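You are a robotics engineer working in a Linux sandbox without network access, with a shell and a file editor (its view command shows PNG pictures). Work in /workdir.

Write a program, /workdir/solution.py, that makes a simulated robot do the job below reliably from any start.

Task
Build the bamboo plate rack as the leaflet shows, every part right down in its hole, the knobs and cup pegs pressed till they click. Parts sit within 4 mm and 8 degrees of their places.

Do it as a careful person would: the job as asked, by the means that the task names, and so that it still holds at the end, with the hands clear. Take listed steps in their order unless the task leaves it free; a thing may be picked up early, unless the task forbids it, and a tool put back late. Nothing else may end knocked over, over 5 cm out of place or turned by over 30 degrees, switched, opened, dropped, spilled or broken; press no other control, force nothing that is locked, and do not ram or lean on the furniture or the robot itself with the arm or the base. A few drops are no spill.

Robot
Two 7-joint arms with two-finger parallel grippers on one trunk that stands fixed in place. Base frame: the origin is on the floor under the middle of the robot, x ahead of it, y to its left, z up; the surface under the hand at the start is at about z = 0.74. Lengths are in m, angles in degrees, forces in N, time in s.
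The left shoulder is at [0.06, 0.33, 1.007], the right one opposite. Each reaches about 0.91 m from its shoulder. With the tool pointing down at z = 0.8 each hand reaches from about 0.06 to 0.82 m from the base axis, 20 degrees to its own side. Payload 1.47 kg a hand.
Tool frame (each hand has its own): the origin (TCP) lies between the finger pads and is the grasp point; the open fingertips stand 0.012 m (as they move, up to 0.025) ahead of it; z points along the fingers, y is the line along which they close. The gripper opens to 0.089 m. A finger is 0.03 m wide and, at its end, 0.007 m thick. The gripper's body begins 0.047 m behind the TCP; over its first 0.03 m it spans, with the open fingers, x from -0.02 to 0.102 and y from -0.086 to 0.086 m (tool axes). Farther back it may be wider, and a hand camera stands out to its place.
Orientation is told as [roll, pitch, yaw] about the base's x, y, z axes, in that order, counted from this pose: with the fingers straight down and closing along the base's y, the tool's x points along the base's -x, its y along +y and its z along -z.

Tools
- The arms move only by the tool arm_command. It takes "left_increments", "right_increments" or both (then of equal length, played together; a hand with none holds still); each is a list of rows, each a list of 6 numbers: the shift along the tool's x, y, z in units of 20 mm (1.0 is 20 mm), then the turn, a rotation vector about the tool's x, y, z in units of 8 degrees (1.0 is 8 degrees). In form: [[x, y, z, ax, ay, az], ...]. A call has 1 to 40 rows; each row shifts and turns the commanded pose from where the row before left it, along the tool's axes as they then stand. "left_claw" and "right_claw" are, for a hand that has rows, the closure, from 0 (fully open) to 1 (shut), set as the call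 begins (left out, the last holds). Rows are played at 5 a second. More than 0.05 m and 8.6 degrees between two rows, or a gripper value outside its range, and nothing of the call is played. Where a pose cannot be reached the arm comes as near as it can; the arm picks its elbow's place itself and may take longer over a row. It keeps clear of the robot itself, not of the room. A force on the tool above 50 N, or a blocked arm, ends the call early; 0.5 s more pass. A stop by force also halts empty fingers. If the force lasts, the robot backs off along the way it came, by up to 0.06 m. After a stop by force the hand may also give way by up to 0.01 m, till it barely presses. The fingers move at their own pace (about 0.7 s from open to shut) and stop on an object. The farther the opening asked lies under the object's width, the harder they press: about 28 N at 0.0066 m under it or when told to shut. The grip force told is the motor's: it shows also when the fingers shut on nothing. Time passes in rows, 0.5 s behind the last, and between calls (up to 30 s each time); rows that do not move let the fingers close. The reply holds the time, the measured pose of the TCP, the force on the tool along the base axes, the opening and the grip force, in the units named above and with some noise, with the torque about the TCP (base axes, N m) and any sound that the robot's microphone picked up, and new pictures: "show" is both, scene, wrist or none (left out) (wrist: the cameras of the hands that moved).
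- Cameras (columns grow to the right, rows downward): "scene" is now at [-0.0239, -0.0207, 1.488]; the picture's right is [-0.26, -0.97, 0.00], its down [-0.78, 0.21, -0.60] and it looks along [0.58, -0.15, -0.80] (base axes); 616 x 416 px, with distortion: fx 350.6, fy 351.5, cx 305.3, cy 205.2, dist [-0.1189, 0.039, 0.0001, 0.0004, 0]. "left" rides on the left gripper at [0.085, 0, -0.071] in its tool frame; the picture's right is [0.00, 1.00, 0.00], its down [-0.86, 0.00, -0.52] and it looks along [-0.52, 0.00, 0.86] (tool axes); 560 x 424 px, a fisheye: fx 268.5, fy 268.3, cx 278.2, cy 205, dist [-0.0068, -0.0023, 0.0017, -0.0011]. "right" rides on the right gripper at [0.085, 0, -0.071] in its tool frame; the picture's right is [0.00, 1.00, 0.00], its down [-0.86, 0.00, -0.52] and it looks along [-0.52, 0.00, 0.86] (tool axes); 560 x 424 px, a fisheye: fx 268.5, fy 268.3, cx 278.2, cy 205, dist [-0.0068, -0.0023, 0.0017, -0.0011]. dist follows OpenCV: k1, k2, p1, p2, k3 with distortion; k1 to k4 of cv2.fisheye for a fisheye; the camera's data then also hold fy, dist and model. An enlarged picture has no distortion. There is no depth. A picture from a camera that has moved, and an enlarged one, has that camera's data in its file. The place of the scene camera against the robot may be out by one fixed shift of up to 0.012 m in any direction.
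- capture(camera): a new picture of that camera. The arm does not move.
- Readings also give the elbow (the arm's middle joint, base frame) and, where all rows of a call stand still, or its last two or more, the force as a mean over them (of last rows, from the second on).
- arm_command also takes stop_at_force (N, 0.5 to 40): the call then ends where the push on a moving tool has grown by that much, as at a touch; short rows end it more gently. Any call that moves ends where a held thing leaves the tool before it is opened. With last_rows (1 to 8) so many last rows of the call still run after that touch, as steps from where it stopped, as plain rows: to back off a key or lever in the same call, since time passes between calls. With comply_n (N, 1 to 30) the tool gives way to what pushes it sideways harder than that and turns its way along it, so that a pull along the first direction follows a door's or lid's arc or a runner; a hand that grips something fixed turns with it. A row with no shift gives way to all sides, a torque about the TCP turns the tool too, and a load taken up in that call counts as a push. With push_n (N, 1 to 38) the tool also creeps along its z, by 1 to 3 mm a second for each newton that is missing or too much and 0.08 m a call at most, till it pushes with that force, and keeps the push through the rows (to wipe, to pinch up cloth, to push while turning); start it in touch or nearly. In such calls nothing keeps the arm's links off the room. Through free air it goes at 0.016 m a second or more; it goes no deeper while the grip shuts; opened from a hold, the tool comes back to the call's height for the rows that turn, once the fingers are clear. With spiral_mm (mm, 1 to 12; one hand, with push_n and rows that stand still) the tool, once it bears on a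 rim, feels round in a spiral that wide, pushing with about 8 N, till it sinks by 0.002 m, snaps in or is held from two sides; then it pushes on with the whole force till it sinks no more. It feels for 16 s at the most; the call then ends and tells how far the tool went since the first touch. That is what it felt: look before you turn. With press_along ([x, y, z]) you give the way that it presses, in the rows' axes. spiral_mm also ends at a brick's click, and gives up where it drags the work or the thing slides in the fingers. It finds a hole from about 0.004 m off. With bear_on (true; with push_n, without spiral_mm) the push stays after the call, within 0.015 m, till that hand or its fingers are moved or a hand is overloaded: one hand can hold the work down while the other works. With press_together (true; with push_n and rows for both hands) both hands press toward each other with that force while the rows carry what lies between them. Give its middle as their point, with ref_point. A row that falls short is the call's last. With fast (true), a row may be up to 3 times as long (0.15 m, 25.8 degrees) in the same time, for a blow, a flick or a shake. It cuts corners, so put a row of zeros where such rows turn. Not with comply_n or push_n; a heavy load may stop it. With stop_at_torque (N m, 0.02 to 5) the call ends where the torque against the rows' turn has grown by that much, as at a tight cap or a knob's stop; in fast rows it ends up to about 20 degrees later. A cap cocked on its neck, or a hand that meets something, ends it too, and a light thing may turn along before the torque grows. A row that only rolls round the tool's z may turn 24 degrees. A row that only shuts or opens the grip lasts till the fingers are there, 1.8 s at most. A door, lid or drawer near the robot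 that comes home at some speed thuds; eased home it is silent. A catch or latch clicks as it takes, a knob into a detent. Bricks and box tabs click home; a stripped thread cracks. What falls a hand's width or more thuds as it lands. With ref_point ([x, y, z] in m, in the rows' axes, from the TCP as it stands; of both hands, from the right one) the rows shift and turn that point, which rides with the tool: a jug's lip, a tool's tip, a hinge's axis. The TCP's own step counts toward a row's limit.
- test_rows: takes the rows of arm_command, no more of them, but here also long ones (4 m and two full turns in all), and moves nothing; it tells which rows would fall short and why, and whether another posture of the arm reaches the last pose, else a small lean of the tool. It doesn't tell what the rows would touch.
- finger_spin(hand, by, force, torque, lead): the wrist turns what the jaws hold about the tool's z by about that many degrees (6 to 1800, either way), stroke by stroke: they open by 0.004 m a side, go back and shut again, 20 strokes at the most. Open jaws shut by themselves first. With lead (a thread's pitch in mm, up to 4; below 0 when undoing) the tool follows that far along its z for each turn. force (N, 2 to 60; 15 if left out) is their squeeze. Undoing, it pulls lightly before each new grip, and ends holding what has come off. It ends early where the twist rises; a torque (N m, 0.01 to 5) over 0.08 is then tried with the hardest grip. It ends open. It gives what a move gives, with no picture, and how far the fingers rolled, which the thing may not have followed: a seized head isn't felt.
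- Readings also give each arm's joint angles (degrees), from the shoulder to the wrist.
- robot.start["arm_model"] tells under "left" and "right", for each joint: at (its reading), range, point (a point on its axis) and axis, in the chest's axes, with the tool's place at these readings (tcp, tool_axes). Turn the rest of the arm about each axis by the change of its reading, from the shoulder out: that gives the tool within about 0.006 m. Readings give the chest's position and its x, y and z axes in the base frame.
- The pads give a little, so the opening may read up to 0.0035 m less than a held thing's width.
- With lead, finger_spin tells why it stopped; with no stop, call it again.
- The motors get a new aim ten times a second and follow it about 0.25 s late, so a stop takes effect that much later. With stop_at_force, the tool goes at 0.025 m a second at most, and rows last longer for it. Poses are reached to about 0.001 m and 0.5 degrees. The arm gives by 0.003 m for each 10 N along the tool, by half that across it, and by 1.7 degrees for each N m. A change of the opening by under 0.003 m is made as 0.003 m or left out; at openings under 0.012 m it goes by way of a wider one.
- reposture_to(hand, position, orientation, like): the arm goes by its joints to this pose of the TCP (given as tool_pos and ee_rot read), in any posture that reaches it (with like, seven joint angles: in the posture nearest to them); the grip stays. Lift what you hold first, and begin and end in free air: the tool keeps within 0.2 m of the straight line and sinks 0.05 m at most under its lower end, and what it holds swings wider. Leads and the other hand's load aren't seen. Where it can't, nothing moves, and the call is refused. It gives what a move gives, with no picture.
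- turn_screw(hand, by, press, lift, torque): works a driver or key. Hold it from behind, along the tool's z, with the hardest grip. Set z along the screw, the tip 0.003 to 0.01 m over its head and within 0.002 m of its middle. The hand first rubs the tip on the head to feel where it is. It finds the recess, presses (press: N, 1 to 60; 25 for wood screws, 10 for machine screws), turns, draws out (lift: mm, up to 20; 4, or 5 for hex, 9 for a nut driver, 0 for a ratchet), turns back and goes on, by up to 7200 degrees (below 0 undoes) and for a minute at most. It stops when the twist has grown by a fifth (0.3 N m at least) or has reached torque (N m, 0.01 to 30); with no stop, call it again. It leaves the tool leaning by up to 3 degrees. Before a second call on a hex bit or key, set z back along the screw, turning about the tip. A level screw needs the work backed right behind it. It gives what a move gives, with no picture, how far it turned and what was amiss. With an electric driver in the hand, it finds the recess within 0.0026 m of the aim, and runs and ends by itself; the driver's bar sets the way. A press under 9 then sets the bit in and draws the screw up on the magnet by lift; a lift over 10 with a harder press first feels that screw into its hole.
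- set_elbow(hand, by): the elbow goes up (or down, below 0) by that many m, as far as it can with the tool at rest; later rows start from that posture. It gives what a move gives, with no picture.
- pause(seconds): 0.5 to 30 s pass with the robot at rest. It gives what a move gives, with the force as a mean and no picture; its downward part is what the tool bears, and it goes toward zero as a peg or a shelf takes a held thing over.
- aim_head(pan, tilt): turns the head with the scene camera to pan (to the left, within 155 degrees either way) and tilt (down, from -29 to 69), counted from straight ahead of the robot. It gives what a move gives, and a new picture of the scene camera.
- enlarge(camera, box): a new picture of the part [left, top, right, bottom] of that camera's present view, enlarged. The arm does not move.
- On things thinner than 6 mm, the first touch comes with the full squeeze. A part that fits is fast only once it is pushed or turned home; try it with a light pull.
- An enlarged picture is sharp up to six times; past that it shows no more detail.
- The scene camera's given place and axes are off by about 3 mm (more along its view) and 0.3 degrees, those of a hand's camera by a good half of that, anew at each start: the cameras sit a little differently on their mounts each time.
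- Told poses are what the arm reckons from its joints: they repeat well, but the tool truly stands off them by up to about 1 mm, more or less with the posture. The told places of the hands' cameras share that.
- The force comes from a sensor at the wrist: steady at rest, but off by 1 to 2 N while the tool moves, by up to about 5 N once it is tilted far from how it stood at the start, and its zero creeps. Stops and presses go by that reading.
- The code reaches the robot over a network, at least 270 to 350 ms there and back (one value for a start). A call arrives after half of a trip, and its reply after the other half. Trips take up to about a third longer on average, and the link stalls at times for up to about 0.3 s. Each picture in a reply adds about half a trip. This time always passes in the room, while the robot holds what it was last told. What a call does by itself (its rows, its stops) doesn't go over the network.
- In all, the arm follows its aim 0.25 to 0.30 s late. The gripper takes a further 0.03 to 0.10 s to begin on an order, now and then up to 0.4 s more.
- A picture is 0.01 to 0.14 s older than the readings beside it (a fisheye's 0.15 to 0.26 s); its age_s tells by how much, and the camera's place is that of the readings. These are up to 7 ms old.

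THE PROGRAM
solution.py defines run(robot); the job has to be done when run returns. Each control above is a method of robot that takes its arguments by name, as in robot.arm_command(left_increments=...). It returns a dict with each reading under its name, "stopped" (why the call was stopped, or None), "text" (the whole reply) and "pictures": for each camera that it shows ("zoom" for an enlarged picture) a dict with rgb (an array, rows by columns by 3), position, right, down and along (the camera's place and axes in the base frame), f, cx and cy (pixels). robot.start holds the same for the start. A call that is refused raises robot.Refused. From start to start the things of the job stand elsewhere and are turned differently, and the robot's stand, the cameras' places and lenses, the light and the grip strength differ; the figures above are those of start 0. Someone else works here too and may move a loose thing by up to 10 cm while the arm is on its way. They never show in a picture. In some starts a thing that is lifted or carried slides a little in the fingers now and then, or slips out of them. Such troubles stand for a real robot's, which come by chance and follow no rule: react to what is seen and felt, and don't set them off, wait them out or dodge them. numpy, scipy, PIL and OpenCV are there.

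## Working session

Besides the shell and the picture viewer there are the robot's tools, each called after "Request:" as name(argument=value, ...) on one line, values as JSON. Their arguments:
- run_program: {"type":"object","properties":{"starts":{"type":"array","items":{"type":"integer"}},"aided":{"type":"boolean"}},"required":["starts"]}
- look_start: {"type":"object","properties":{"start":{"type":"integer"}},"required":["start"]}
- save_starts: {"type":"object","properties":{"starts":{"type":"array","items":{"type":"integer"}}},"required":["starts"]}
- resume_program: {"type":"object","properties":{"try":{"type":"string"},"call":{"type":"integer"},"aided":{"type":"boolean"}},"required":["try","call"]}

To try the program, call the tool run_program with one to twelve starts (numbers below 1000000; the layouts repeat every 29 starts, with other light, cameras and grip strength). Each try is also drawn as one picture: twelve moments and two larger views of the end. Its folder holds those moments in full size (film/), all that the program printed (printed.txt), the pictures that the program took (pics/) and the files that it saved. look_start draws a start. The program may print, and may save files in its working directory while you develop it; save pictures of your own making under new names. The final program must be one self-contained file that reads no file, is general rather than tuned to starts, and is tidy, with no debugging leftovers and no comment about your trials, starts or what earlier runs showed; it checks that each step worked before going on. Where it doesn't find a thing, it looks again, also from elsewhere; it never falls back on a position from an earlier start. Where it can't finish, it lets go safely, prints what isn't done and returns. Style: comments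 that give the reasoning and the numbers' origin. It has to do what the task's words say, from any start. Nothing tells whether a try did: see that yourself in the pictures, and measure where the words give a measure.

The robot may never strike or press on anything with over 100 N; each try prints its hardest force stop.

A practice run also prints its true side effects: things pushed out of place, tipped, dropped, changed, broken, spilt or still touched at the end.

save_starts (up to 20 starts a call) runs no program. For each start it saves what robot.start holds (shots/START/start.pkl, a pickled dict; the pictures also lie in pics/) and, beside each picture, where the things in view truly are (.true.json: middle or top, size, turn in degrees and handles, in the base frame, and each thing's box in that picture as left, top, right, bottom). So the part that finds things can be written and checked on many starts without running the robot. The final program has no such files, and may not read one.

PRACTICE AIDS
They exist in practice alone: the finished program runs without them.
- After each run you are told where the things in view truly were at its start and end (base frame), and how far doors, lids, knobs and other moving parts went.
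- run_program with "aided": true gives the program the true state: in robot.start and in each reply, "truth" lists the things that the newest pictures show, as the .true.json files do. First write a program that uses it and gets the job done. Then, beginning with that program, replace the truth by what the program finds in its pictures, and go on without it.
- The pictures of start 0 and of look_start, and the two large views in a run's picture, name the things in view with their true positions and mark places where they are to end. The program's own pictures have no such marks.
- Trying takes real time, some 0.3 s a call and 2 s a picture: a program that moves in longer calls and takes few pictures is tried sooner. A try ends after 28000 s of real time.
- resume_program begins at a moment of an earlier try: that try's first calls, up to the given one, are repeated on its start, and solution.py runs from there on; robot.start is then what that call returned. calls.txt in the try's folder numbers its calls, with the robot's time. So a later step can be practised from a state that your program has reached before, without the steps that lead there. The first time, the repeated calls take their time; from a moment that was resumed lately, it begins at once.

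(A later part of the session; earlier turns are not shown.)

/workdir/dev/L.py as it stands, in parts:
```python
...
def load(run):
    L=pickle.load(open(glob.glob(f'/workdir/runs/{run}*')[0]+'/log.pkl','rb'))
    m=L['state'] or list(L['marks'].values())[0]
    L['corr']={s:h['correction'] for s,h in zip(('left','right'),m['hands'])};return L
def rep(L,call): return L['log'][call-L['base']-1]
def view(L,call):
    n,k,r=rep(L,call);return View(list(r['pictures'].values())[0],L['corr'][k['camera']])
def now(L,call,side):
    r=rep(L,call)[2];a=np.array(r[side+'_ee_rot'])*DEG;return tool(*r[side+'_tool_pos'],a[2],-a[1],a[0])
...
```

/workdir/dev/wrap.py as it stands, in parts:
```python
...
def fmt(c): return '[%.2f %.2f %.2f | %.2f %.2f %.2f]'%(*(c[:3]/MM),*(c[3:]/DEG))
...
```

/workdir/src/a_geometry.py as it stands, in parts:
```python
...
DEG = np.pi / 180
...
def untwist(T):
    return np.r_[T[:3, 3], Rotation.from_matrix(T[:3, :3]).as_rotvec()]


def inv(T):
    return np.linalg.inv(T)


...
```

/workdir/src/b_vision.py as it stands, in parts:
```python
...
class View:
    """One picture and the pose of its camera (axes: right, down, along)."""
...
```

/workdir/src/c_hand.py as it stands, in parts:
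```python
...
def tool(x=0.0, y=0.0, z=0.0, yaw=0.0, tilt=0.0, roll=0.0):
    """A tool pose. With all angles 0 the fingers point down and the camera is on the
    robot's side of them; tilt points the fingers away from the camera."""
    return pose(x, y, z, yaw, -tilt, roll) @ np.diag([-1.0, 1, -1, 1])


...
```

```bash
cd /workdir && cat src/d_job.py; cat build.py; cat dev/wrap.py
```

```text
# ----------------------------------------------------------------------------
# The parts, and how each is taken
# ----------------------------------------------------------------------------

class Kind:
    """What is known of a kind of part.

    width: between the pads.  grips: tool poses in the part's frame.  turns: the turns about its
    z that leave it alike.  depth: how far it goes into its seat.  hover: height of its foot over
    the seat's rim for the last look.  clicks: whether it has to be pressed home.
    """

    def __init__(self, name, shape, width, grips, turns, depth, hover, clicks=False):
        self.name, self.shape, self.width, self.grips = name, shape, width * MM, grips
        self.turns = [pose(yaw=a * DEG) for a in turns]
        self.depth, self.hover, self.clicks = depth * MM, hover * MM, clicks
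        self.loose_grip = self.width + 18 * MM       # room for 9 mm of error on either side


def upright_grips(lowest_corner, width, tilts, yaw=0):
    """Grips from above that keep the pads' lowest corner that many mm over the part's foot."""
    tip = fingertip(width * MM)
    return [tool(z=lowest_corner * MM + tip * np.cos(t) + 16 * MM * abs(np.sin(t)), yaw=yaw * DEG, tilt=t)
            for t in np.array(tilts) * DEG]


ANY_TURN = range(0, 360, 15)
POSTS = Kind("post", POST, 18, upright_grips(74, 18, (0, 8, 15, 22, 30)), ANY_TURN, 18, 20)
PEGS = Kind("cup peg", PEG, 14, upright_grips(20, 14, (0, 8, 15, 22, 30)), ANY_TURN, 11, 18, clicks=True)
KNOBS = Kind("knob", KNOB, 24, upright_grips(2.5, 24, (0, 8, 15, 22, 30)), ANY_TURN, 8, 25, clicks=True)
POTS = Kind("pot", POT, 50, upright_grips(55, 50, (0, 10, 20)), ANY_TURN, 18, 25)
RAILS = Kind("cup rail", RAIL, 26, upright_grips(3, 26, (0, 8, 15, -8), yaw=90), (0, 180), 24, 12)
# A hoop's round bar may be taken at any roll; it lies 9 mm behind the fingertips.
HOOPS = Kind("hoop", HOOP, 8, [tool(z=HOOP.bar, tilt=t * DEG, roll=r * DEG) @ pose(z=-15 * MM)
                               for r in (-20, -12, 12, 20) for t in (0, 10, -10)], (0, 180), 18, 15)


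class Thing:
    """Something on the bench. It may sit on another thing, and then moves with that."""

    def __init__(self, balls, local, parent=None, kind=None, sunk=0.0):
        self.balls, self.local, self.parent, self.kind = balls, local, parent, kind
        self.sunk = sunk                  # how deep it stands in a hole
        self.seated = False

    @property
    def pose(self):
        return self.local if self.parent is None else self.parent.pose @ self.local

    @pose.setter
    def pose(self, T):
        self.local = T if self.parent is None else inv(self.parent.pose) @ T


def new_part(kind, local, parent=None, sunk=0.0):
    return Thing(kind.shape.balls, local, parent, kind, sunk)


def level(T, z):
    return pose(T[0, 3], T[1, 3], z, yaw_of(T))


# ----------------------------------------------------------------------------
# The job
# ----------------------------------------------------------------------------

BENCH = ((0.2, 0.85), (-0.7, 0.55))       # the part of the bench that the arms reach
LOOKOUT = 1.08                            # height of the TCP for wide looks and at rest


class Job:
    def __init__(self, robot):
        self.left, self.right = self.hands = Hand(robot, "left"), Hand(robot, "right")
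        self.things = []
        self.frame = self.rail = None

    # ---- where things are ----

    def obstacles(self, *skip):
        skip += tuple(hand.load for hand in self.hands)
        return np.vstack([np.zeros((0, 4))] + [placed_balls(t.pose, t.balls) for t in self.things if t not in skip])

    def hider(self, hand, *skip, floor=0.0):
        """What the hand's camera can't see: behind the hand, behind other things, under `floor`."""
        balls, to_tool = self.obstacles(*skip), inv(hand.now)
        if hand.load is not None and hand.load not in skip:
            balls = np.vstack([balls, placed_balls(hand.now @ hand.held, hand.load.balls)])
        boxes = hand_boxes(hand.opening)[:10] + np.array([[-MM], [MM]])

        def hidden(eye, points):
            ends = np.vstack([points, eye])
            near = balls[box_gaps(np.array([[ends.min(axis=0), ends.max(axis=0)]]), balls[:, :3]) < balls[:, 3]]
            rays, centres = unit(points - eye), near[:, :3] - eye
            ahead = np.minimum(rays @ centres.T, np.linalg.norm(points - eye, axis=1)[:, None])
            behind_ball = ((centres ** 2).sum(axis=1) + ahead * (ahead - 2 * rays @ centres.T) < near[:, 3] ** 2)
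            start = apply(to_tool, eye)
            share = (boxes - start) / (apply(to_tool, points) - start + 1e-9)[:, None, None]
            enter, leave = share.min(axis=2).max(axis=2), share.max(axis=2).min(axis=2)
            return behind_ball.any(axis=1) | ((enter < leave) & (enter < 1)).any(axis=1) | (points[:, 2] < floor)

        return hidden

    def facing(self, hand, x, y, z, wind=30 * DEG):
        """Fingers down, the camera toward the shoulder but `wind` short of the last joint's stop."""
        return tool(x, y, z, np.arctan2(y - hand.arm.shoulder[1], x - hand.arm.shoulder[0]) + hand.sign * wind)

    def rest(self, hand):
        return self.facing(hand, 0.36, 0.44 * hand.sign, LOOKOUT)

    def wide_views(self, hand, spots):
        views = []
        for x, y in spots:
            self.travel(hand, self.facing(hand, x, y, LOOKOUT), WIDE_OPEN)
            views.append(hand.look())
        return views

    def survey(self):
        for hand in self.hands:
            hand.swing(self.rest(hand), hand.arm.posture(self.rest(hand)))
        left = self.wide_views(self.left, [(0.38, 0.36), (0.42, 0.1)])
        right = self.wide_views(self.right, [(0.36, -0.46), (0.42, -0.22)])
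        score, T = find_frame(left[1:] + right[1:], BENCH)
        print(f"frame {score:.2f}")
        self.frame = Thing(FRAME_BALLS, T)
        score, T = find_leaflet(left[1:] + right[1:], T[:2, 3:] + [[0.09, 0.26], [-0.2, 0.1]])
        print(f"leaflet {score:.2f}")
        self.things += [self.frame, Thing(LEAFLET_BALLS, T)]
        score, T = find_rail(left[1:] + right[1:], BENCH)
        print(f"rail {score:.2f}")
        self.rail = new_part(RAILS, T)
        self.things.append(self.rail)
        for views, balls, items in ((left, HOOP_STAND_BALLS, [(HOOPS, s) for s in HOOP_SPOTS]),
                                    (right, PEG_STAND_BALLS, [(POSTS, s) for s in POST_SPOTS] + [(PEGS, s) for s in PEG_SPOTS])):
            score, T = find_stand(views, [(kind.shape, spot) for kind, spot in items], BENCH)
            print(f"stand {score:.2f}")
            stand = Thing(balls, T)
            self.things += [stand] + [new_part(kind, spot, stand, STAND_TOP - spot[2, 3]) for kind, spot in items]
        for score, T in find_knobs(right, BENCH, 2):
            print(f"knob {score:.2f}")
            self.things.append(new_part(KNOBS, T))
        score, T = find_pot(right, BENCH)
        print(f"pot {score:.2f}")
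        self.things.append(new_part(POTS, T))

    def calibrate(self, hand):
        """A camera sits up to 3 mm off its told place, and the holes have 0.5 mm of play. So the
        frame's holes are seen from three sides, and one pose of the frame and one correction
        of the camera are fitted to all three pictures."""
        holes, matches = Holes(frame_holes()), []
        centre = self.frame.pose[:3, 3]
        toward = unit(centre[:2] - hand.arm.shoulder[:2])
        spot = hand.arm.shoulder[:2] + toward * min(np.linalg.norm(centre[:2] - hand.arm.shoulder[:2]) - 0.04, 0.6)
        for wind, z in ((30, 0.97), (120, 0.97), (210, 1.0)):
            self.travel(hand, self.facing(hand, *spot, z, wind * DEG), WIDE_OPEN)
            view = hand.zoom(apply(self.frame.pose, holes.points))
            fit = Fit([view], holes, self.frame.pose, (5 * MM, 5 * MM, 3 * MM, 0.5 * DEG, 0.5 * DEG, 3 * DEG),
                      {0: 12 * MM, 1: 12 * MM, 5: 3 * DEG}, hidden=self.hider(hand, self.frame))
            if fit.support < 0.6:
                raise Trouble("the frame isn't where it was")
            matches += fit.matches
            self.frame.pose = level(fit.pose, FRAME_TOP)

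        def errors(x):
            frame, residuals = self.frame.pose @ pose(x[0], x[1], 0, x[2]), []
            for (view, points, pixels, across), slip in zip(matches, x[9:].reshape(-1, 6)):
                seen = view.project(apply(frame, points), view.told @ twist(x[3:9]) @ twist(slip))
                residuals.append(((seen - pixels) * across).sum(axis=1) / 0.6)
            # The mount errs by about 2 mm and 0.2 degrees, the arm by 0.3 mm from pose to pose.
            prior = [2 * MM] * 3 + [0.2 * DEG] * 3 + ([0.3 * MM] * 3 + [0.04 * DEG] * 3) * len(matches)
            return np.concatenate(residuals + [x[3:] / prior])

        x = least_squares(errors, np.zeros(9 + 6 * len(matches)), x_scale=MM).x
        hand.correction = twist(x[3:9])
        self.frame.pose = self.frame.pose @ pose(x[0], x[1], 0, x[2])

    # ---- moving ----

    def route(self, hand, goal, opening):
        """The lowest clear way up, across and down, drawn back from the leaflet if need be,
        as a list of (pose, joints) from the top of the way up to the top of the way down."""
        balls, arm = self.obstacles(), hand.arm
        load = None if hand.load is None else placed_balls(hand.held, hand.load.balls[::2])
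        ends = hand.aim, goal
        best_gap, best = 4 * MM, None
        for height in span(min(T[2, 3] for T in ends), 1.16, 20 * MM):
            a, b = [moved(T, z=max(height - T[2, 3], 0)) for T in ends]
            first, last = arm.posture(a, hand.joints), arm.posture(b)
            if first is None or last is None:
                continue
            end_gap = min(clearance(T, opening, balls, load) for T in (a, b))
            for back in (0, 0.06, 0.12):
                if end_gap <= best_gap:
                    break
                stops = [(a, first), (b, last)]
                if back:
                    via = moved(arm.forward((first + last) / 2)[0], x=-back)
                    stops.insert(1, (via, arm.posture(via)))
                    if stops[1][1] is None:
                        continue
                gap = min(clearance(T, opening, balls, load)
                          for (_, p), (_, q) in zip(stops, stops[1:]) for T in arm.sweep(p, q)) - back / 40
                if gap > best_gap:
                    best_gap, best = gap, stops
                if gap >= 20 * MM:        # the arm model is good to 6 mm, the things' places to 5 mm
                    return stops
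        if best is None:
            raise Trouble(f"the {hand.side} hand has no clear way")
        return best

    def travel(self, hand, goal, opening=None):
        """To a pose in free air; empty fingers are set to `opening` on the way down."""
        (top, _), *stops = self.route(hand, goal, max(hand.opening, opening or 0))
        if top[2, 3] > hand.aim[2, 3] + MM:
            hand.move(top)
        for stop in stops:
            hand.swing(*stop)
        if opening is not None:
            hand.set_opening(opening)
        hand.move(goal, settle=2)

    def make_room_for(self, hand):
        other = self.left if hand is self.right else self.right
        if np.linalg.norm(other.aim[:3, 3] - self.rest(other)[:3, 3]) > 0.02:
            self.travel(other, self.rest(other))

    def strain(self, hand, T, rise, opening, balls):
        """How awkward it is for the hand to come down by `rise` to T; inf if it can't."""
        gap = min(clearance(moved(T, z=z), opening, balls) for z in (0, 20 * MM, 45 * MM))
        if gap < MM or lowest(T, opening) < TABLE + 1.5 * MM:
            return np.inf
        low = hand.arm.posture(T)
        high = None if low is None else hand.arm.posture(moved(T, z=rise + 20 * MM), low)
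        if high is None or abs(high[6] - low[6]) > np.pi:
            return np.inf
        slack = min(hand.arm.slack(low), hand.arm.slack(high))
        if slack < 6 * DEG:
            return np.inf
        return (4 * max(1 - gap / (15 * MM), 0) ** 2 + max((hand.arm.stretch(high) - 0.61) / 0.025, 0) ** 2
                + 2 * max(1 - slack / (25 * DEG), 0) ** 2 + (lean_of(T @ inv(tool())) / (30 * DEG)) ** 2
                + 0.2 * (1 - abs(low[6]) / np.pi) ** 2)

    def plan(self, part, parent, seat):
        """The easiest (hand, grip, turn at the part, turn at the seat) that the arm can reach."""
        kind, options = part.kind, []
        at_part, at_seat = self.obstacles(part), self.obstacles(part, parent)
        for hand in self.hands:
            for grip in kind.grips:
                takes = [self.strain(hand, part.pose @ turn @ grip, self.rise(part, grip), kind.loose_grip, at_part)
                         for turn in kind.turns]
                if min(takes) == np.inf:
                    continue
                puts = [self.strain(hand, parent.pose @ seat @ turn @ grip, kind.depth + kind.hover,
                                    kind.width + 10 * MM, at_seat) for turn in kind.turns]
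                crossing = np.clip(-5 * hand.sign * part.pose[1, 3], -0.5, 1)      # each arm keeps to its side
                options += [(takes[i] + puts[j] + crossing, hand, grip, kind.turns[i], kind.turns[j])
                            for i in np.argsort(takes)[:2] for j in np.argsort(puts)[:2]]
        return sorted([o for o in options if o[0] < np.inf], key=lambda o: o[0])

    def rise(self, part, grip):
        """How far over its grip the hand waits, so that the fingertips clear the part by 12 mm."""
        top = placed_balls(part.pose, part.balls)[:, 2:].sum(axis=1).max()
        return max(top + 12 * MM - lowest(part.pose @ grip, part.kind.loose_grip), 30 * MM)

    # ---- one part ----

    def outline_of(self, kind, free=None):
        return Holes(RAIL.post_holes + RAIL.peg_holes) if kind is RAILS else kind.shape

    def sight(self, hand, part, reach):
        """Fits the part, as it stands on the bench or in its stand, in an enlarged picture."""
        view = hand.zoom(extent(part.pose, part.balls, reach))
        turns = len(part.kind.turns) == 2
        return Fit([view], self.outline_of(part.kind), part.pose,
                   (5 * MM, 5 * MM, 0.3 * MM, 0.15 * DEG, 0.15 * DEG, 4 * DEG * turns),
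                   {0: reach, 1: reach, **({5: 5 * DEG} if turns else {})},
                   hidden=self.hider(hand, part, part.parent, floor=part.pose[2, 3] + part.sunk - 0.5 * MM))

    def take(self, hand, part, grip, turn):
        kind, rise = part.kind, self.rise(part, grip)
        self.travel(hand, moved(part.pose @ turn @ grip, z=rise), kind.loose_grip)
        fit = self.sight(hand, part, 12 * MM)
        if fit.support < 0.5:
            raise Trouble(f"the {kind.name} isn't where it was")
        if part.parent is not None:       # the stand is where its parts are
            part.parent.pose = level(fit.pose @ inv(part.local), TABLE)
        part.pose = fit.pose
        goal = part.pose @ turn @ grip
        hand.move(moved(goal, z=rise - 8 * MM), step=10 * MM)
        if hand.feel(goal, 5, step=5 * MM):
            hand.move(moved(goal, z=rise), step=10 * MM)
            raise Trouble(f"the fingers met something on their way to the {kind.name}")
        before = hand.now
        hand.grip(0)
        if not self.holds(hand, kind):
            hand.grip(kind.loose_grip)
            hand.move(moved(goal, z=rise), step=10 * MM)
            raise Trouble(f"the fingers missed the {kind.name}")
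        # The pads centre the part between them; along them it stays where it stood.
        offset = (inv(before) @ goal)[:3, 3] * [1, 0, 1]
        hand.load, hand.held = part, pose(*offset) @ inv(grip)
        hand.move(moved(hand.aim, z=part.sunk + 15 * MM), step=6 * MM, settle=2)
        self.fit_in_hand(hand, hand.zoom(extent(hand.now @ hand.held, part.balls, 4 * MM)))

    def holds(self, hand, kind):
        return kind.width - 4.5 * MM < hand.opening < kind.width + 3.5 * MM

    def fit_in_hand(self, hand, view):
        """Checks that the part sits as it was gripped; if it has slid, finds it anew."""
        part, axes = hand.load, hand.now @ pose(z=10 * MM)
        shape, hidden = self.outline_of(part.kind), self.hider(hand, part)
        fit = Fit([view], shape, hand.now @ hand.held, [0.2 * MM] * 3 + [0.2 * DEG] * 3, axes=axes, hidden=hidden)
        slid = Fit([view], shape, hand.now @ hand.held, (2 * MM, 0.3 * MM, 2 * MM, 0.5 * DEG, 3 * DEG, 0.3 * DEG),
                   {0: 5 * MM, 2: 7 * MM, 4: 6 * DEG}, axes=axes, hidden=hidden)
        if slid.support > fit.support + 0.2:
            print(f"the {part.kind.name} has slid in the fingers")
        return fit

    def put(self, hand, parent, seat, turn):
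        part, kind = hand.load, hand.load.kind

        def goal(height=0.0):
            return moved(parent.pose @ seat @ turn @ inv(hand.held), z=height)

        self.travel(hand, goal(kind.depth + kind.hover))
        target = parent.pose @ seat
        rim = apply(target, ring(0, 0, kind.depth, 0.05, 8))
        holes = Holes(frame_holes() + [(*POT_SEAT, 0, 26 * MM)] if parent is self.frame else RAIL.post_holes + RAIL.peg_holes)
        if kind is RAILS:
            rim = apply(parent.pose, [[0.01, 0.08, 0], [0.01, -0.08, 0], [-0.07, 0, 0]])
        view = hand.zoom(np.vstack([rim, extent(hand.now @ hand.held, part.balls, 4 * MM)]))
        self.fit_in_hand(hand, view)
        fit = Fit([view], holes, level(parent.pose, parent.pose[2, 3]), (3 * MM, 3 * MM, 0.4 * MM, 0.1 * DEG, 0.1 * DEG, 0.5 * DEG),
                  {0: 5 * MM, 1: 5 * MM}, axes=pose(*rim.mean(axis=0)), hidden=self.hider(hand, parent, self.frame))
        if fit.support < 0.5:
            raise Trouble("the rack isn't where it was")
        parent.pose = fit.pose
        seat0, seat = seat, seat @ ERR.pop(0)
        hand.move(goal(kind.depth + 4 * MM), step=6 * MM, settle=1)
        hand.feel(goal(-6 * MM), 4)
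        gap = hand.now[2, 3] - goal()[2, 3]
        print(f"{kind.name}: {gap / MM:.1f} mm over its seat")
        if gap > 1.5 * MM and not kind.clicks:
            hand.feel(goal(-14 * MM), 10)
            gap = hand.now[2, 3] - goal()[2, 3]
            print(f"  10 N: {gap / MM:.1f} mm over its seat")
        if gap > 10 * MM and not kind.clicks:
            hand.play([STILL] * 2, push_n=10, spiral_mm=4, press_along=(-hand.aim[2, :3]).tolist())
            hand.aim = hand.now
            gap = hand.now[2, 3] - goal()[2, 3]
            print(f"  spiral: {gap / MM:.1f} mm over its seat", fmt(untwist(inv(seat0) @ inv(parent.pose) @ hand.now @ hand.held @ inv(turn))))
        seat = seat0
        if gap > kind.depth - 1.5 * MM:
            raise Trouble("on the rim")
        if kind.clicks:
            for force in (17, 24, 30):
                hand.feel(moved(hand.aim, z=-36 * MM), force, step=MM)
                gap = hand.now[2, 3] - goal()[2, 3]
                print(f"{kind.name}: pressed {force}, {gap / MM:.1f} mm over its seat", "snap" in hand.reply["text"])
                if "snap" in hand.reply["text"]:
                    break
        part.parent, part.sunk = parent, kind.depth
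        part.pose = hand.now @ hand.held
        hand.load = None
        hand.grip(kind.width + 10 * MM)
        hand.move(moved(hand.aim, z=self.rise(part, inv(hand.held))), step=12 * MM, settle=3)
        view = hand.zoom(extent(part.pose, part.balls, 5 * MM))
        fit = Fit([view], self.outline_of(kind), parent.pose @ seat @ turn, (0.5 * MM, 0.5 * MM, 5 * MM, 1 * DEG, 1 * DEG, 0.3 * DEG), {2: 10 * MM},
                  hidden=self.hider(hand, part, parent, self.frame, floor=target[2, 3] + (kind.depth if kind not in (RAILS, KNOBS) else -0.01)))
        part.local, part.seated = seat, True

    def steps(self):
        """The leaflet's steps 2 to 7 as (kind, what it goes on, its pose there)."""
        x = POST_SEATS[0][0]
        return ([(POSTS, self.frame, pose(*s, -POSTS.depth)) for s in POST_SEATS]
                + [(RAILS, self.frame, pose(x, 0, 110 * MM - POSTS.depth))]
                + [(KNOBS, self.rail, pose(*h[:3])) for h in RAIL.post_holes]
                + [(PEGS, self.rail, pose(h[0], h[1], h[2] - PEGS.depth)) for h in RAIL.peg_holes]
                + [(HOOPS, self.frame, pose(*s, -HOOPS.depth)) for s in HOOP_SEATS[::-1]]
                + [(POTS, self.frame, pose(*POT_SEAT, -POTS.depth))])

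    def choose(self, kind, parent, seat):
        parts = sorted([t for t in self.things if t.kind is kind and not t.seated], key=lambda t: t.pose[0, 3])
        options = sorted([(*o, part) for part in parts[:2] for o in self.plan(part, parent, seat)], key=lambda o: o[0])
        if not options:
            raise Trouble(f"no hand reaches a {kind.name} and its seat")
        _, hand, grip, turn, seat_turn, part = options[0]
        self.make_room_for(hand)
        return hand, part, grip, turn, seat_turn

    def step(self, kind, parent, seat):
        hand, part, grip, turn, seat_turn = self.choose(kind, parent, seat)
        self.take(hand, part, grip, turn)
        self.put(hand, parent, seat, seat_turn)

    def prepare(self):
        self.survey()
        for hand in self.hands[::-1]:
            self.make_room_for(hand)
            self.calibrate(hand)
"""build.py [until] [run step] -> development solution.py;  build.py final -> the plain program"""
import sys,pickle,base64,zlib,glob
src=''.join(open(f).read() for f in sorted(glob.glob('/workdir/src/*.py')))
a=sys.argv[1:]
if a[:1]==['final']:
    open('/workdir/solution.py','w').write(src);sys.exit()
until=int(a[0]) if a else 99;state='';base=0
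if len(a)>1:
    run=glob.glob(f'/workdir/runs/{a[1]}*')[0]
    L=pickle.load(open(run+'/log.pkl','rb'));m=L['marks'][int(a[2])];base=m['call'];m['arm_model']=L['start'].get('arm_model') or pickle.load(open('/workdir/shots/0/start.pkl','rb'))['arm_model']
    state=base64.b64encode(zlib.compress(pickle.dumps(m))).decode();print('resume',run.split('/')[-1],'call',base)
open('/workdir/solution.py','w').write(src+f'\nUNTIL={until}\nBASE={base}\nSTATE={state!r}\n'+open('/workdir/dev/wrap.py').read())


# ---- development harness (not part of the final program) ----
import pickle, re, os, base64, zlib, sys, traceback
class Logged:
    def __init__(self, robot):
        self.robot, self.start, self.log = robot, robot.start, []
        self.Refused = robot.Refused
        self.trace = open('trace.txt', 'w')
    def note(self, *a):
        print(*a, file=self.trace, flush=True)
    def __getattr__(self, name):
        def call(**k):
            r = getattr(self.robot, name)(**k)
            self.log.append((name, k, r))
            side = 'left' if 'left_increments' in k or k.get('hand') == 'left' or k.get('camera') == 'left' else 'right'
            extra = [l for l in r['text'].split('\n') if not re.match(r'(left_|right_|time_s|chest|head pan|\w+ joints allow)', l)]
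            o = {a: b for a, b in k.items() if not a.endswith('increments') and a not in ('position', 'orientation', 'like', 'hand')}
            if name in ('arm_command', 'reposture_to', 'pause'):
                self.note('%d t=%.1f %s n=%d' % (len(self.log) + BASE, r['time_s'], side[0], len(k.get(side + '_increments', []))), r[side + '_tool_pos'], r[side + '_ee_rot'], 'F', r[side + '_force'], 'w', r[side + '_width'], r[side + '_gripper_force'],
                          {a[-8:]: (round(b, 2) if isinstance(b, float) else b) for a, b in o.items()}, 'J', r[side + '_joint angles'], re.sub(r'the force on the tool changed.*?got', '', ' '.join(extra))[:260])
            else:
                self.note(len(self.log) + BASE, name, o, ' '.join(extra)[:200] if name == 'test_rows' else '')
            return r
        return call
def overlay(fit,view=None,scale=1):
    view=view or fit.views[0]
    im=np.clip(view.rgb,0,255).astype(np.uint8).copy()
    im=cv2.resize(im,None,fx=scale,fy=scale,interpolation=cv2.INTER_CUBIC) if scale!=1 else im
    _,px,_,_=fit.outline(view)
    for u,v in (px+0.5)*scale-0.5: cv2.circle(im,(int(round(u*16)),int(round(v*16))),12,(255,0,0),-1,cv2.LINE_AA,4)
    for vw,_,m,_ in fit.matches:
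        if vw is view:
            for u,v in (m+0.5)*scale-0.5: cv2.circle(im,(int(round(u*16)),int(round(v*16))),12,(0,255,255),-1,cv2.LINE_AA,4)
    return im
def fmt(c): return '[%.2f %.2f %.2f | %.2f %.2f %.2f]'%(*(c[:3]/MM),*(c[3:]/DEG))
KINDS = {k.name: k for k in (POSTS, PEGS, KNOBS, POTS, RAILS, HOOPS)}
class Pk(pickle.Pickler):
    def persistent_id(self, o):
        if isinstance(o, Kind): return 'kind:' + o.name
        if isinstance(o, Logged): return 'robot'
        if o is Job or o is Hand or o is Thing: return 'class:' + o.__name__
def snapshot(job):
    def thing(t):
        d = dict(t.__dict__); d['kind'] = t.kind and t.kind.name; d['parent'] = None if t.parent is None else job.things.index(t.parent)
        if t.kind: del d['balls']
        return d
    return dict(things=[thing(t) for t in job.things], frame=job.things.index(job.frame), rail=job.things.index(job.rail),
                hands=[dict(aim=h.aim, correction=h.correction, claw=h.claw, lens=h.lens, mount=h.mount) for h in job.hands])
def restore(job, s):
    job.things = [Thing.__new__(Thing) for _ in s['things']]
    for t, d in zip(job.things, s['things']):
        t.__dict__.update(d); t.kind = KINDS.get(d['kind']); t.parent = None if d['parent'] is None else job.things[d['parent']]
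        if t.kind: t.balls = t.kind.shape.balls
        if t.kind in (PEGS, HOOPS) and not t.seated: t.sunk = STAND_TOP - t.local[2, 3]
    job.frame, job.rail = job.things[s['frame']], job.things[s['rail']]
    for h, d in zip(job.hands, s['hands']): h.__dict__.update(d)
def run(robot):
    import time
    state = pickle.loads(zlib.decompress(base64.b64decode(STATE))) if STATE else None
    if state: robot.start['pictures'] = {h: dict(d['lens'], rgb=np.zeros((2, 2, 3))) for h, d in zip(('left', 'right'), state['hands'])}
    if state: robot.start['arm_model'] = state['arm_model']
    R = Logged(robot); marks = {}; count = [0]
    init = Fit.__init__
    def logged_fit(self, *a, **k):
        t = time.time(); init(self, *a, **k); count[0] += 1
        name = 'fit_%03d_%d_%s' % (len(R.log) + BASE, count[0], sys._getframe(1).f_code.co_name)
        R.note('   ', name, self.shape.look, fmt(self.change), 'sp', fmt(self.spread), 'sup %.2f sw %.2f n=%d %.1fs' % (self.support, self.swell / MM, sum(len(m[1]) for m in self.matches), time.time() - t))
        cv2.imwrite(name + '.jpg', overlay(self)[::-1, ::-1, ::-1], [cv2.IMWRITE_JPEG_QUALITY, 92])
    Fit.__init__ = logged_fit
    move = Hand.arrive
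    def logged_move(self, *g, **k):
        m = untwist(inv(g[0]) @ self.now)
        if np.linalg.norm(m[:3]) > 0.8 * MM: R.note('      miss', fmt(m))
        move(self, *g, **k)
    Hand.arrive = logged_move
    job = Job(R)
    try:
        if state: restore(job, state)
        DEV(job, R, state, marks)
    except Exception:
        print(traceback.format_exc()[-1500:])
    finally:
        Fit.__init__, Hand.arrive = init, move
        pickle.dump(dict(start=robot.start, log=R.log, marks=marks, base=BASE, state=state), open('log.pkl', 'wb'))
SKIP = range(9)
ERR = [pose(), pose(0, 1*MM), pose(0, -2.5*MM), pose(yaw=2*DEG), pose(2.5*MM), pose(1.5*MM, 1.5*MM, yaw=-1.5*DEG), pose(), pose()]
def DEV(job, R, state, marks):
    if not state:
        job.prepare()
        for h in job.hands: R.note('correction', h.side, fmt(np.r_[h.correction[:3, 3], Rotation.from_matrix(h.correction[:3, :3]).as_rotvec()]))
    for k, step in enumerate(job.steps()):
        marks[k] = dict(snapshot(job), call=len(R.log) + BASE, step=k)
        if state and k < state['step']: continue
        if k >= UNTIL: break
        if k in SKIP: continue
        R.note('==== step', k, step[0].name, 'call', len(R.log) + BASE)
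        job.step(*step)
```

View /workdir/start0/pics/000_scene.png

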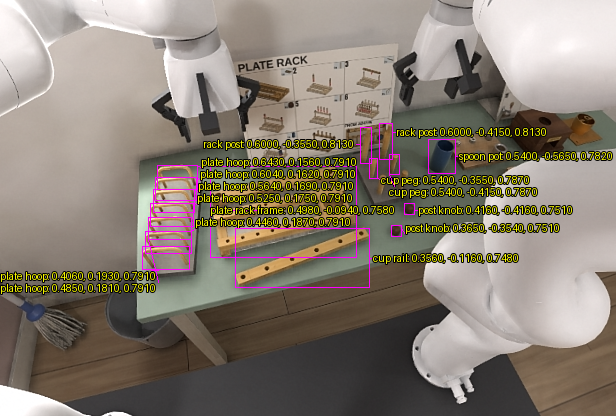

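```bash
cd /workdir && ls runs && ls runs/013*/ | head -30 && cat dev/L.py tr.sh fits.sh dev/slides.py && nproc && free -g
```

```text
002_start0
003_start0
004_start0
005_start0
006_start0
007_start0
008_start0
009_start0
010_start0
011_start0
012_start0
013_start1
013_start2
013_start3
013_start4
runs/013_start1/:
calls.txt
film
film.png
fit_019_1_calibrate.jpg
fit_022_2_calibrate.jpg
fit_025_3_calibrate.jpg
fit_030_4_calibrate.jpg
fit_033_5_calibrate.jpg
fit_036_6_calibrate.jpg
fit_039_7_sight.jpg
fit_044_8_fit_in_hand.jpg
fit_044_9_fit_in_hand.jpg
fit_049_10_fit_in_hand.jpg
fit_049_11_fit_in_hand.jpg
fit_049_12_put.jpg
fit_056_13_put.jpg
fit_060_14_sight.jpg
fit_065_15_fit_in_hand.jpg
fit_065_16_fit_in_hand.jpg
fit_070_17_fit_in_hand.jpg
fit_070_18_fit_in_hand.jpg
fit_070_19_put.jpg
fit_076_20_put.jpg
fit_080_21_sight.jpg
fit_085_22_fit_in_hand.jpg
fit_085_23_fit_in_hand.jpg
fit_089_24_fit_in_hand.jpg
fit_089_25_fit_in_hand.jpg
fit_089_26_put.jpg
import pickle,json,time,sys,glob
exec(''.join(open(f).read() for f in sorted(glob.glob('/workdir/src/*.py')))+open('/workdir/dev/dbg.py').read())
def load(run):
    L=pickle.load(open(glob.glob(f'/workdir/runs/{run}*')[0]+'/log.pkl','rb'))
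    m=L['state'] or list(L['marks'].values())[0]
    L['corr']={s:h['correction'] for s,h in zip(('left','right'),m['hands'])};return L
def rep(L,call): return L['log'][call-L['base']-1]
def view(L,call):
    n,k,r=rep(L,call);return View(list(r['pictures'].values())[0],L['corr'][k['camera']])
def now(L,call,side):
    r=rep(L,call)[2];a=np.array(r[side+'_ee_rot'])*DEG;return tool(*r[side+'_tool_pos'],a[2],-a[1],a[0])
def save(im,f='a.png'): cv2.imwrite('/workdir/v/'+f,np.ascontiguousarray(np.clip(im,0,255).astype(np.uint8)[...,::-1]))
#!/bin/bash
# tr.sh run [from] [to] [width]: trace without joints
d=$(ls -d /workdir/runs/$1* | head -1); sed -n "${2:-1},${3:-9999}p" $d/trace.txt | sed -E "s/ J \[[^]]*\]//; s/'(t_claw|t_claw|eft_claw|ght_claw)': /c/; s/stopped in row/STOP/; s/the force on the tool changed by as much as was asked; the command[^.]*\././; s/\{|\}|'//g; s/, /,/g" | cut -c1-${4:-200}
#!/bin/bash
# fits.sh run cols size pattern...
d=$(ls -d /workdir/runs/$1* | head -1); c=$2; z=$3; shift 3; f=""; for p in "$@"; do f="$f $(ls -v $d/fit_$p*.jpg)"; done
python3 - $c $z $f <<'P'
import sys,cv2,numpy as np
exec(open('/workdir/dev/dbg.py').read())
ims=[]
for f in sys.argv[3:]:
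    im=cv2.imread(f);cv2.putText(im,f.split('fit_',1)[1][:-4],(5,25),0,0.8,(255,255,255),2);ims.append(im)
cv2.imwrite('/workdir/v/a.png',sheet(ims,int(sys.argv[1]),int(sys.argv[2])))
P
# true pose of the held part in the tool frame, picture by picture
exec(open('/workdir/dev/L.py').read())
def pose_of(r,side):
    a=np.array(r[side+'_ee_rot'])*DEG;return tool(*r[side+'_tool_pos'],a[2],-a[1],a[0])
for run in [d.split('/')[-1] for a in sys.argv[1:] for d in sorted(glob.glob('/workdir/runs/'+a+'*'))]:
  L=pickle.load(open(f'/workdir/runs/{run}/log.pkl','rb'));last={};seq=[];n_hold=0
  def flush():
    global seq,n_hold
    if len(seq)>1:
        n_hold+=1;P=np.array([s[2] for s in seq])
        if np.abs(P-P[0]).max()>1.6 or max(s[3] for s in seq)>1: print('  ',run,seq[0][1],' -> '.join('%d %s t%d'%(s[0],np.round(s[2],1),s[3]) for s in seq))
    seq=[]
  for i,(n,k,r) in enumerate(L['log']):
    side='left' if 'left_increments' in k or k.get('hand')=='left' or k.get('camera')=='left' else 'right'
    if side+'_tool_pos' in r:
        last[side]=r
        if seq and seq[-1][4]==side and r[side+'_gripper_force']<10: flush()
    if r.get('truth') and side in last and last[side][side+'_gripper_force']>10:
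        T=pose_of(last[side],side);c=[(np.linalg.norm(apply(inv(T),t['centre'])-[0,0,.03]),t) for t in r['truth']];d,t=min(c,key=lambda a:a[0])
        if d<.045: seq.append((i+1+L['base'],t['name'],apply(inv(T),t['centre'])/MM,t['tilt'],side))
  flush();print(run,n_hold,'holds')
2
               total        used        free      shared  buff/cache   available
Mem:               3           0           3           0           0           3
Swap:              0           0           0
```

```bash
cd /workdir && cat > dev/t12.py <<'E'
exec(open('/workdir/dev/L.py').read())
L=load('013_start1')
st=L['start']
for side in ('left','right'):
    a=np.array(st[side+'_ee_rot'])*DEG;T=tool(*st[side+'_tool_pos'],a[2],-a[1],a[0])
    mount=inv(T)@View(st['pictures'][side]).told
    last=None;n=0
    for i,(nm,k,r) in enumerate(L['log']):
        if side+'_tool_pos' in r and (k.get('hand')==side or side+'_increments' in k): last=i+1
        if nm=='enlarge' and k['camera']==side:
            v=view(L,i+1);n+=1
            if n<14: print(side,i+1,fmt(untwist(inv(now(L,last,side))@v.told@inv(mount))),v.picture['f'],v.picture['cx'],v.picture['cy'],v.rgb.shape,v.picture.get('age_s'))
print(rep(L,39)[2].keys()); print(rep(L,39)[2]['text']); print(rep(L,40)[2]['text']); print(rep(L,39)[2]['truth'][:2])
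E
python3 dev/t12.py; cat runs/013_start1/printed.txt | head -40
```

```text
left 30 [0.27 -0.10 -0.10 | -0.03 -0.07 -0.00] 462.6 275.1 379.6 (560, 560, 3) 0.228
left 33 [-0.78 -0.47 -0.05 | 0.03 -0.03 -0.01] 373.7 400.5 460.4 (560, 560, 3) 0.218
left 36 [0.17 -1.22 -0.03 | 0.01 -0.05 0.01] 352.2 272.6 414.2 (560, 560, 3) 0.245
left 39 [0.26 -0.50 0.06 | -0.02 -0.02 0.02] 645.8 337.9 307.4 (560, 560, 3) 0.239
left 44 [0.73 -0.76 0.14 | 0.09 -0.01 0.01] 596.3 315.4 236.1 (560, 560, 3) 0.22
left 49 [-0.17 -0.08 -0.21 | 0.01 -0.06 -0.02] 554.3 366.2 248.3 (560, 560, 3) 0.22
left 56 [-0.19 -0.29 0.38 | -0.02 -0.06 -0.02] 712.3 348.2 315.8 (560, 560, 3) 0.241
left 60 [-0.43 -1.14 0.03 | -0.00 -0.06 -0.06] 650.2 237.7 310.4 (560, 560, 3) 0.236
left 65 [-0.75 -0.59 -0.00 | -0.02 -0.07 -0.05] 596.6 257.2 233.6 (560, 560, 3) 0.234
left 70 [-0.09 -0.19 -0.06 | 0.03 -0.00 0.01] 557.8 205.2 245.6 (560, 560, 3) 0.221
left 76 [-0.32 0.08 -0.02 | -0.05 -0.06 0.01] 718.1 231.9 309.2 (560, 560, 3) 0.247
left 80 [-0.69 -0.85 -0.08 | 0.04 -0.07 0.00] 649.5 234.7 307.5 (560, 560, 3) 0.227
left 85 [-0.28 -0.98 0.33 | -0.05 -0.09 -0.00] 604.7 256.8 236.0 (560, 560, 3) 0.238
right 19 [-0.08 -0.02 -0.30 | -0.01 -0.03 -0.09] 387.4 227.1 367.8 (560, 560, 3) 0.21
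right 22 [-0.34 -0.11 -0.20 | 0.01 -0.00 -0.07] 374.1 160.0 460.4 (560, 560, 3) 0.214
right 25 [-0.03 0.09 -0.28 | 0.03 -0.12 -0.01] 344.8 306.0 411.6 (560, 560, 3) 0.233
right 179 [-0.25 -0.16 -0.33 | -0.01 0.02 -0.09] 1163.0 271.3 251.8 (560, 560, 3) 0.218
right 184 [-0.32 -0.07 -0.03 | -0.02 0.02 -0.09] 955.9 268.2 71.1 (560, 560, 3) 0.224
right 189 [-0.23 0.10 -0.30 | -0.00 -0.06 -0.06] 605.4 283.4 236.6 (560, 560, 3) 0.216
right 195 [0.09 -0.18 -0.14 | -0.02 -0.06 -0.08] 1251.6 265.8 274.9 (560, 560, 3) 0.232
dict_keys(['stopped', 'text', '2.41 times; it has an f, cx and cy of its own', 'truth', 'pictures'])
2.41 times; it has an f, cx and cy of its own
time_s: 73.8
left_tool_pos: [0.401, 0.2313, 0.8694]
left_ee_rot: [12.1, 0.0, -78.0]
left_force: [0.0, -0.1, -0.1]
left_moment: [0.02, -0.01, 0.0]
left_width: 0.0255
left_gripper_force: 0.1
left_joint angles: [18.7, -20.0, -0.5, 157.9, -11.8, 32.2, 129.7]
left_elbow: [0.0119, 0.347, 1.3]
right_tool_pos: [0.3598, -0.4401, 1.0799]
right_ee_rot: [0.1, 0.0, -50.0]
right_force: [0.1, 0.4, -0.2]
right_moment: [-0.06, 0.01, 0.01]
right_width: 0.0889
right_gripper_force: 0.0
right_joint angles: [-21.4, -30.9, 0.9, 126.9, 0.5, 83.9, -150.8]
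right_elbow: [-0.038, -0.291, 1.285]
left joints allow a turn about the tool's z of: [340.0, -100.0]
chest position: [0.0001, 0.0002, 1.0069]
chest axes: [[1.0, 0.0, 0.0], [0.0, 1.0, 0.0], [0.0, 0.0, 1.0]]
head pan, tilt: [-9.8, 56.8]
[{'name': 'plate rack frame', 'centre': [0.474, -0.018, 0.758], 'size': [0.34, 0.18, 0.036], 'yaw': -87.0, 'tilt': 0, 'foot_top_z': [0.74, 0.776]}, {'name': 'plate hoop', 'centre': [0.405, 0.231, 0.791], 'size': [0.008, 0.09, 0.093], 'yaw': 12.0, 'tilt': 0, 'foot_top_z': [0.744, 0.837]}]
frame 0.81
leaflet 0.55
rail 0.85
stand 0.57
stand 0.70
knob 0.70
knob 0.59
pot 0.74
hoop: 17.9 mm over its seat
  10 N: 17.9 mm over its seat
  spiral: 2.0 mm over its seat [-0.98 2.27 2.03 | 0.96 -0.22 0.17]
hoop: 2.3 mm over its seat
  10 N: 2.1 mm over its seat
hoop: 17.1 mm over its seat
  10 N: 2.2 mm over its seat
hoop: 17.4 mm over its seat
  10 N: 17.0 mm over its seat
  spiral: 2.3 mm over its seat [3.00 -0.41 2.28 | 0.60 -0.75 0.83]
hoop: 17.7 mm over its seat
  10 N: 17.7 mm over its seat
  spiral: 1.2 mm over its seat [2.32 2.72 1.19 | 1.35 -0.54 0.36]
hoop: 17.8 mm over its seat
  10 N: 17.0 mm over its seat
  spiral: 7.7 mm over its seat [5.10 -1.77 7.74 | 0.09 0.62 -1.45]
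hoop: 17.2 mm over its seat
  10 N: 2.6 mm over its seat
pot: 2.8 mm over its seat
  10 N: 2.9 mm over its seat
```

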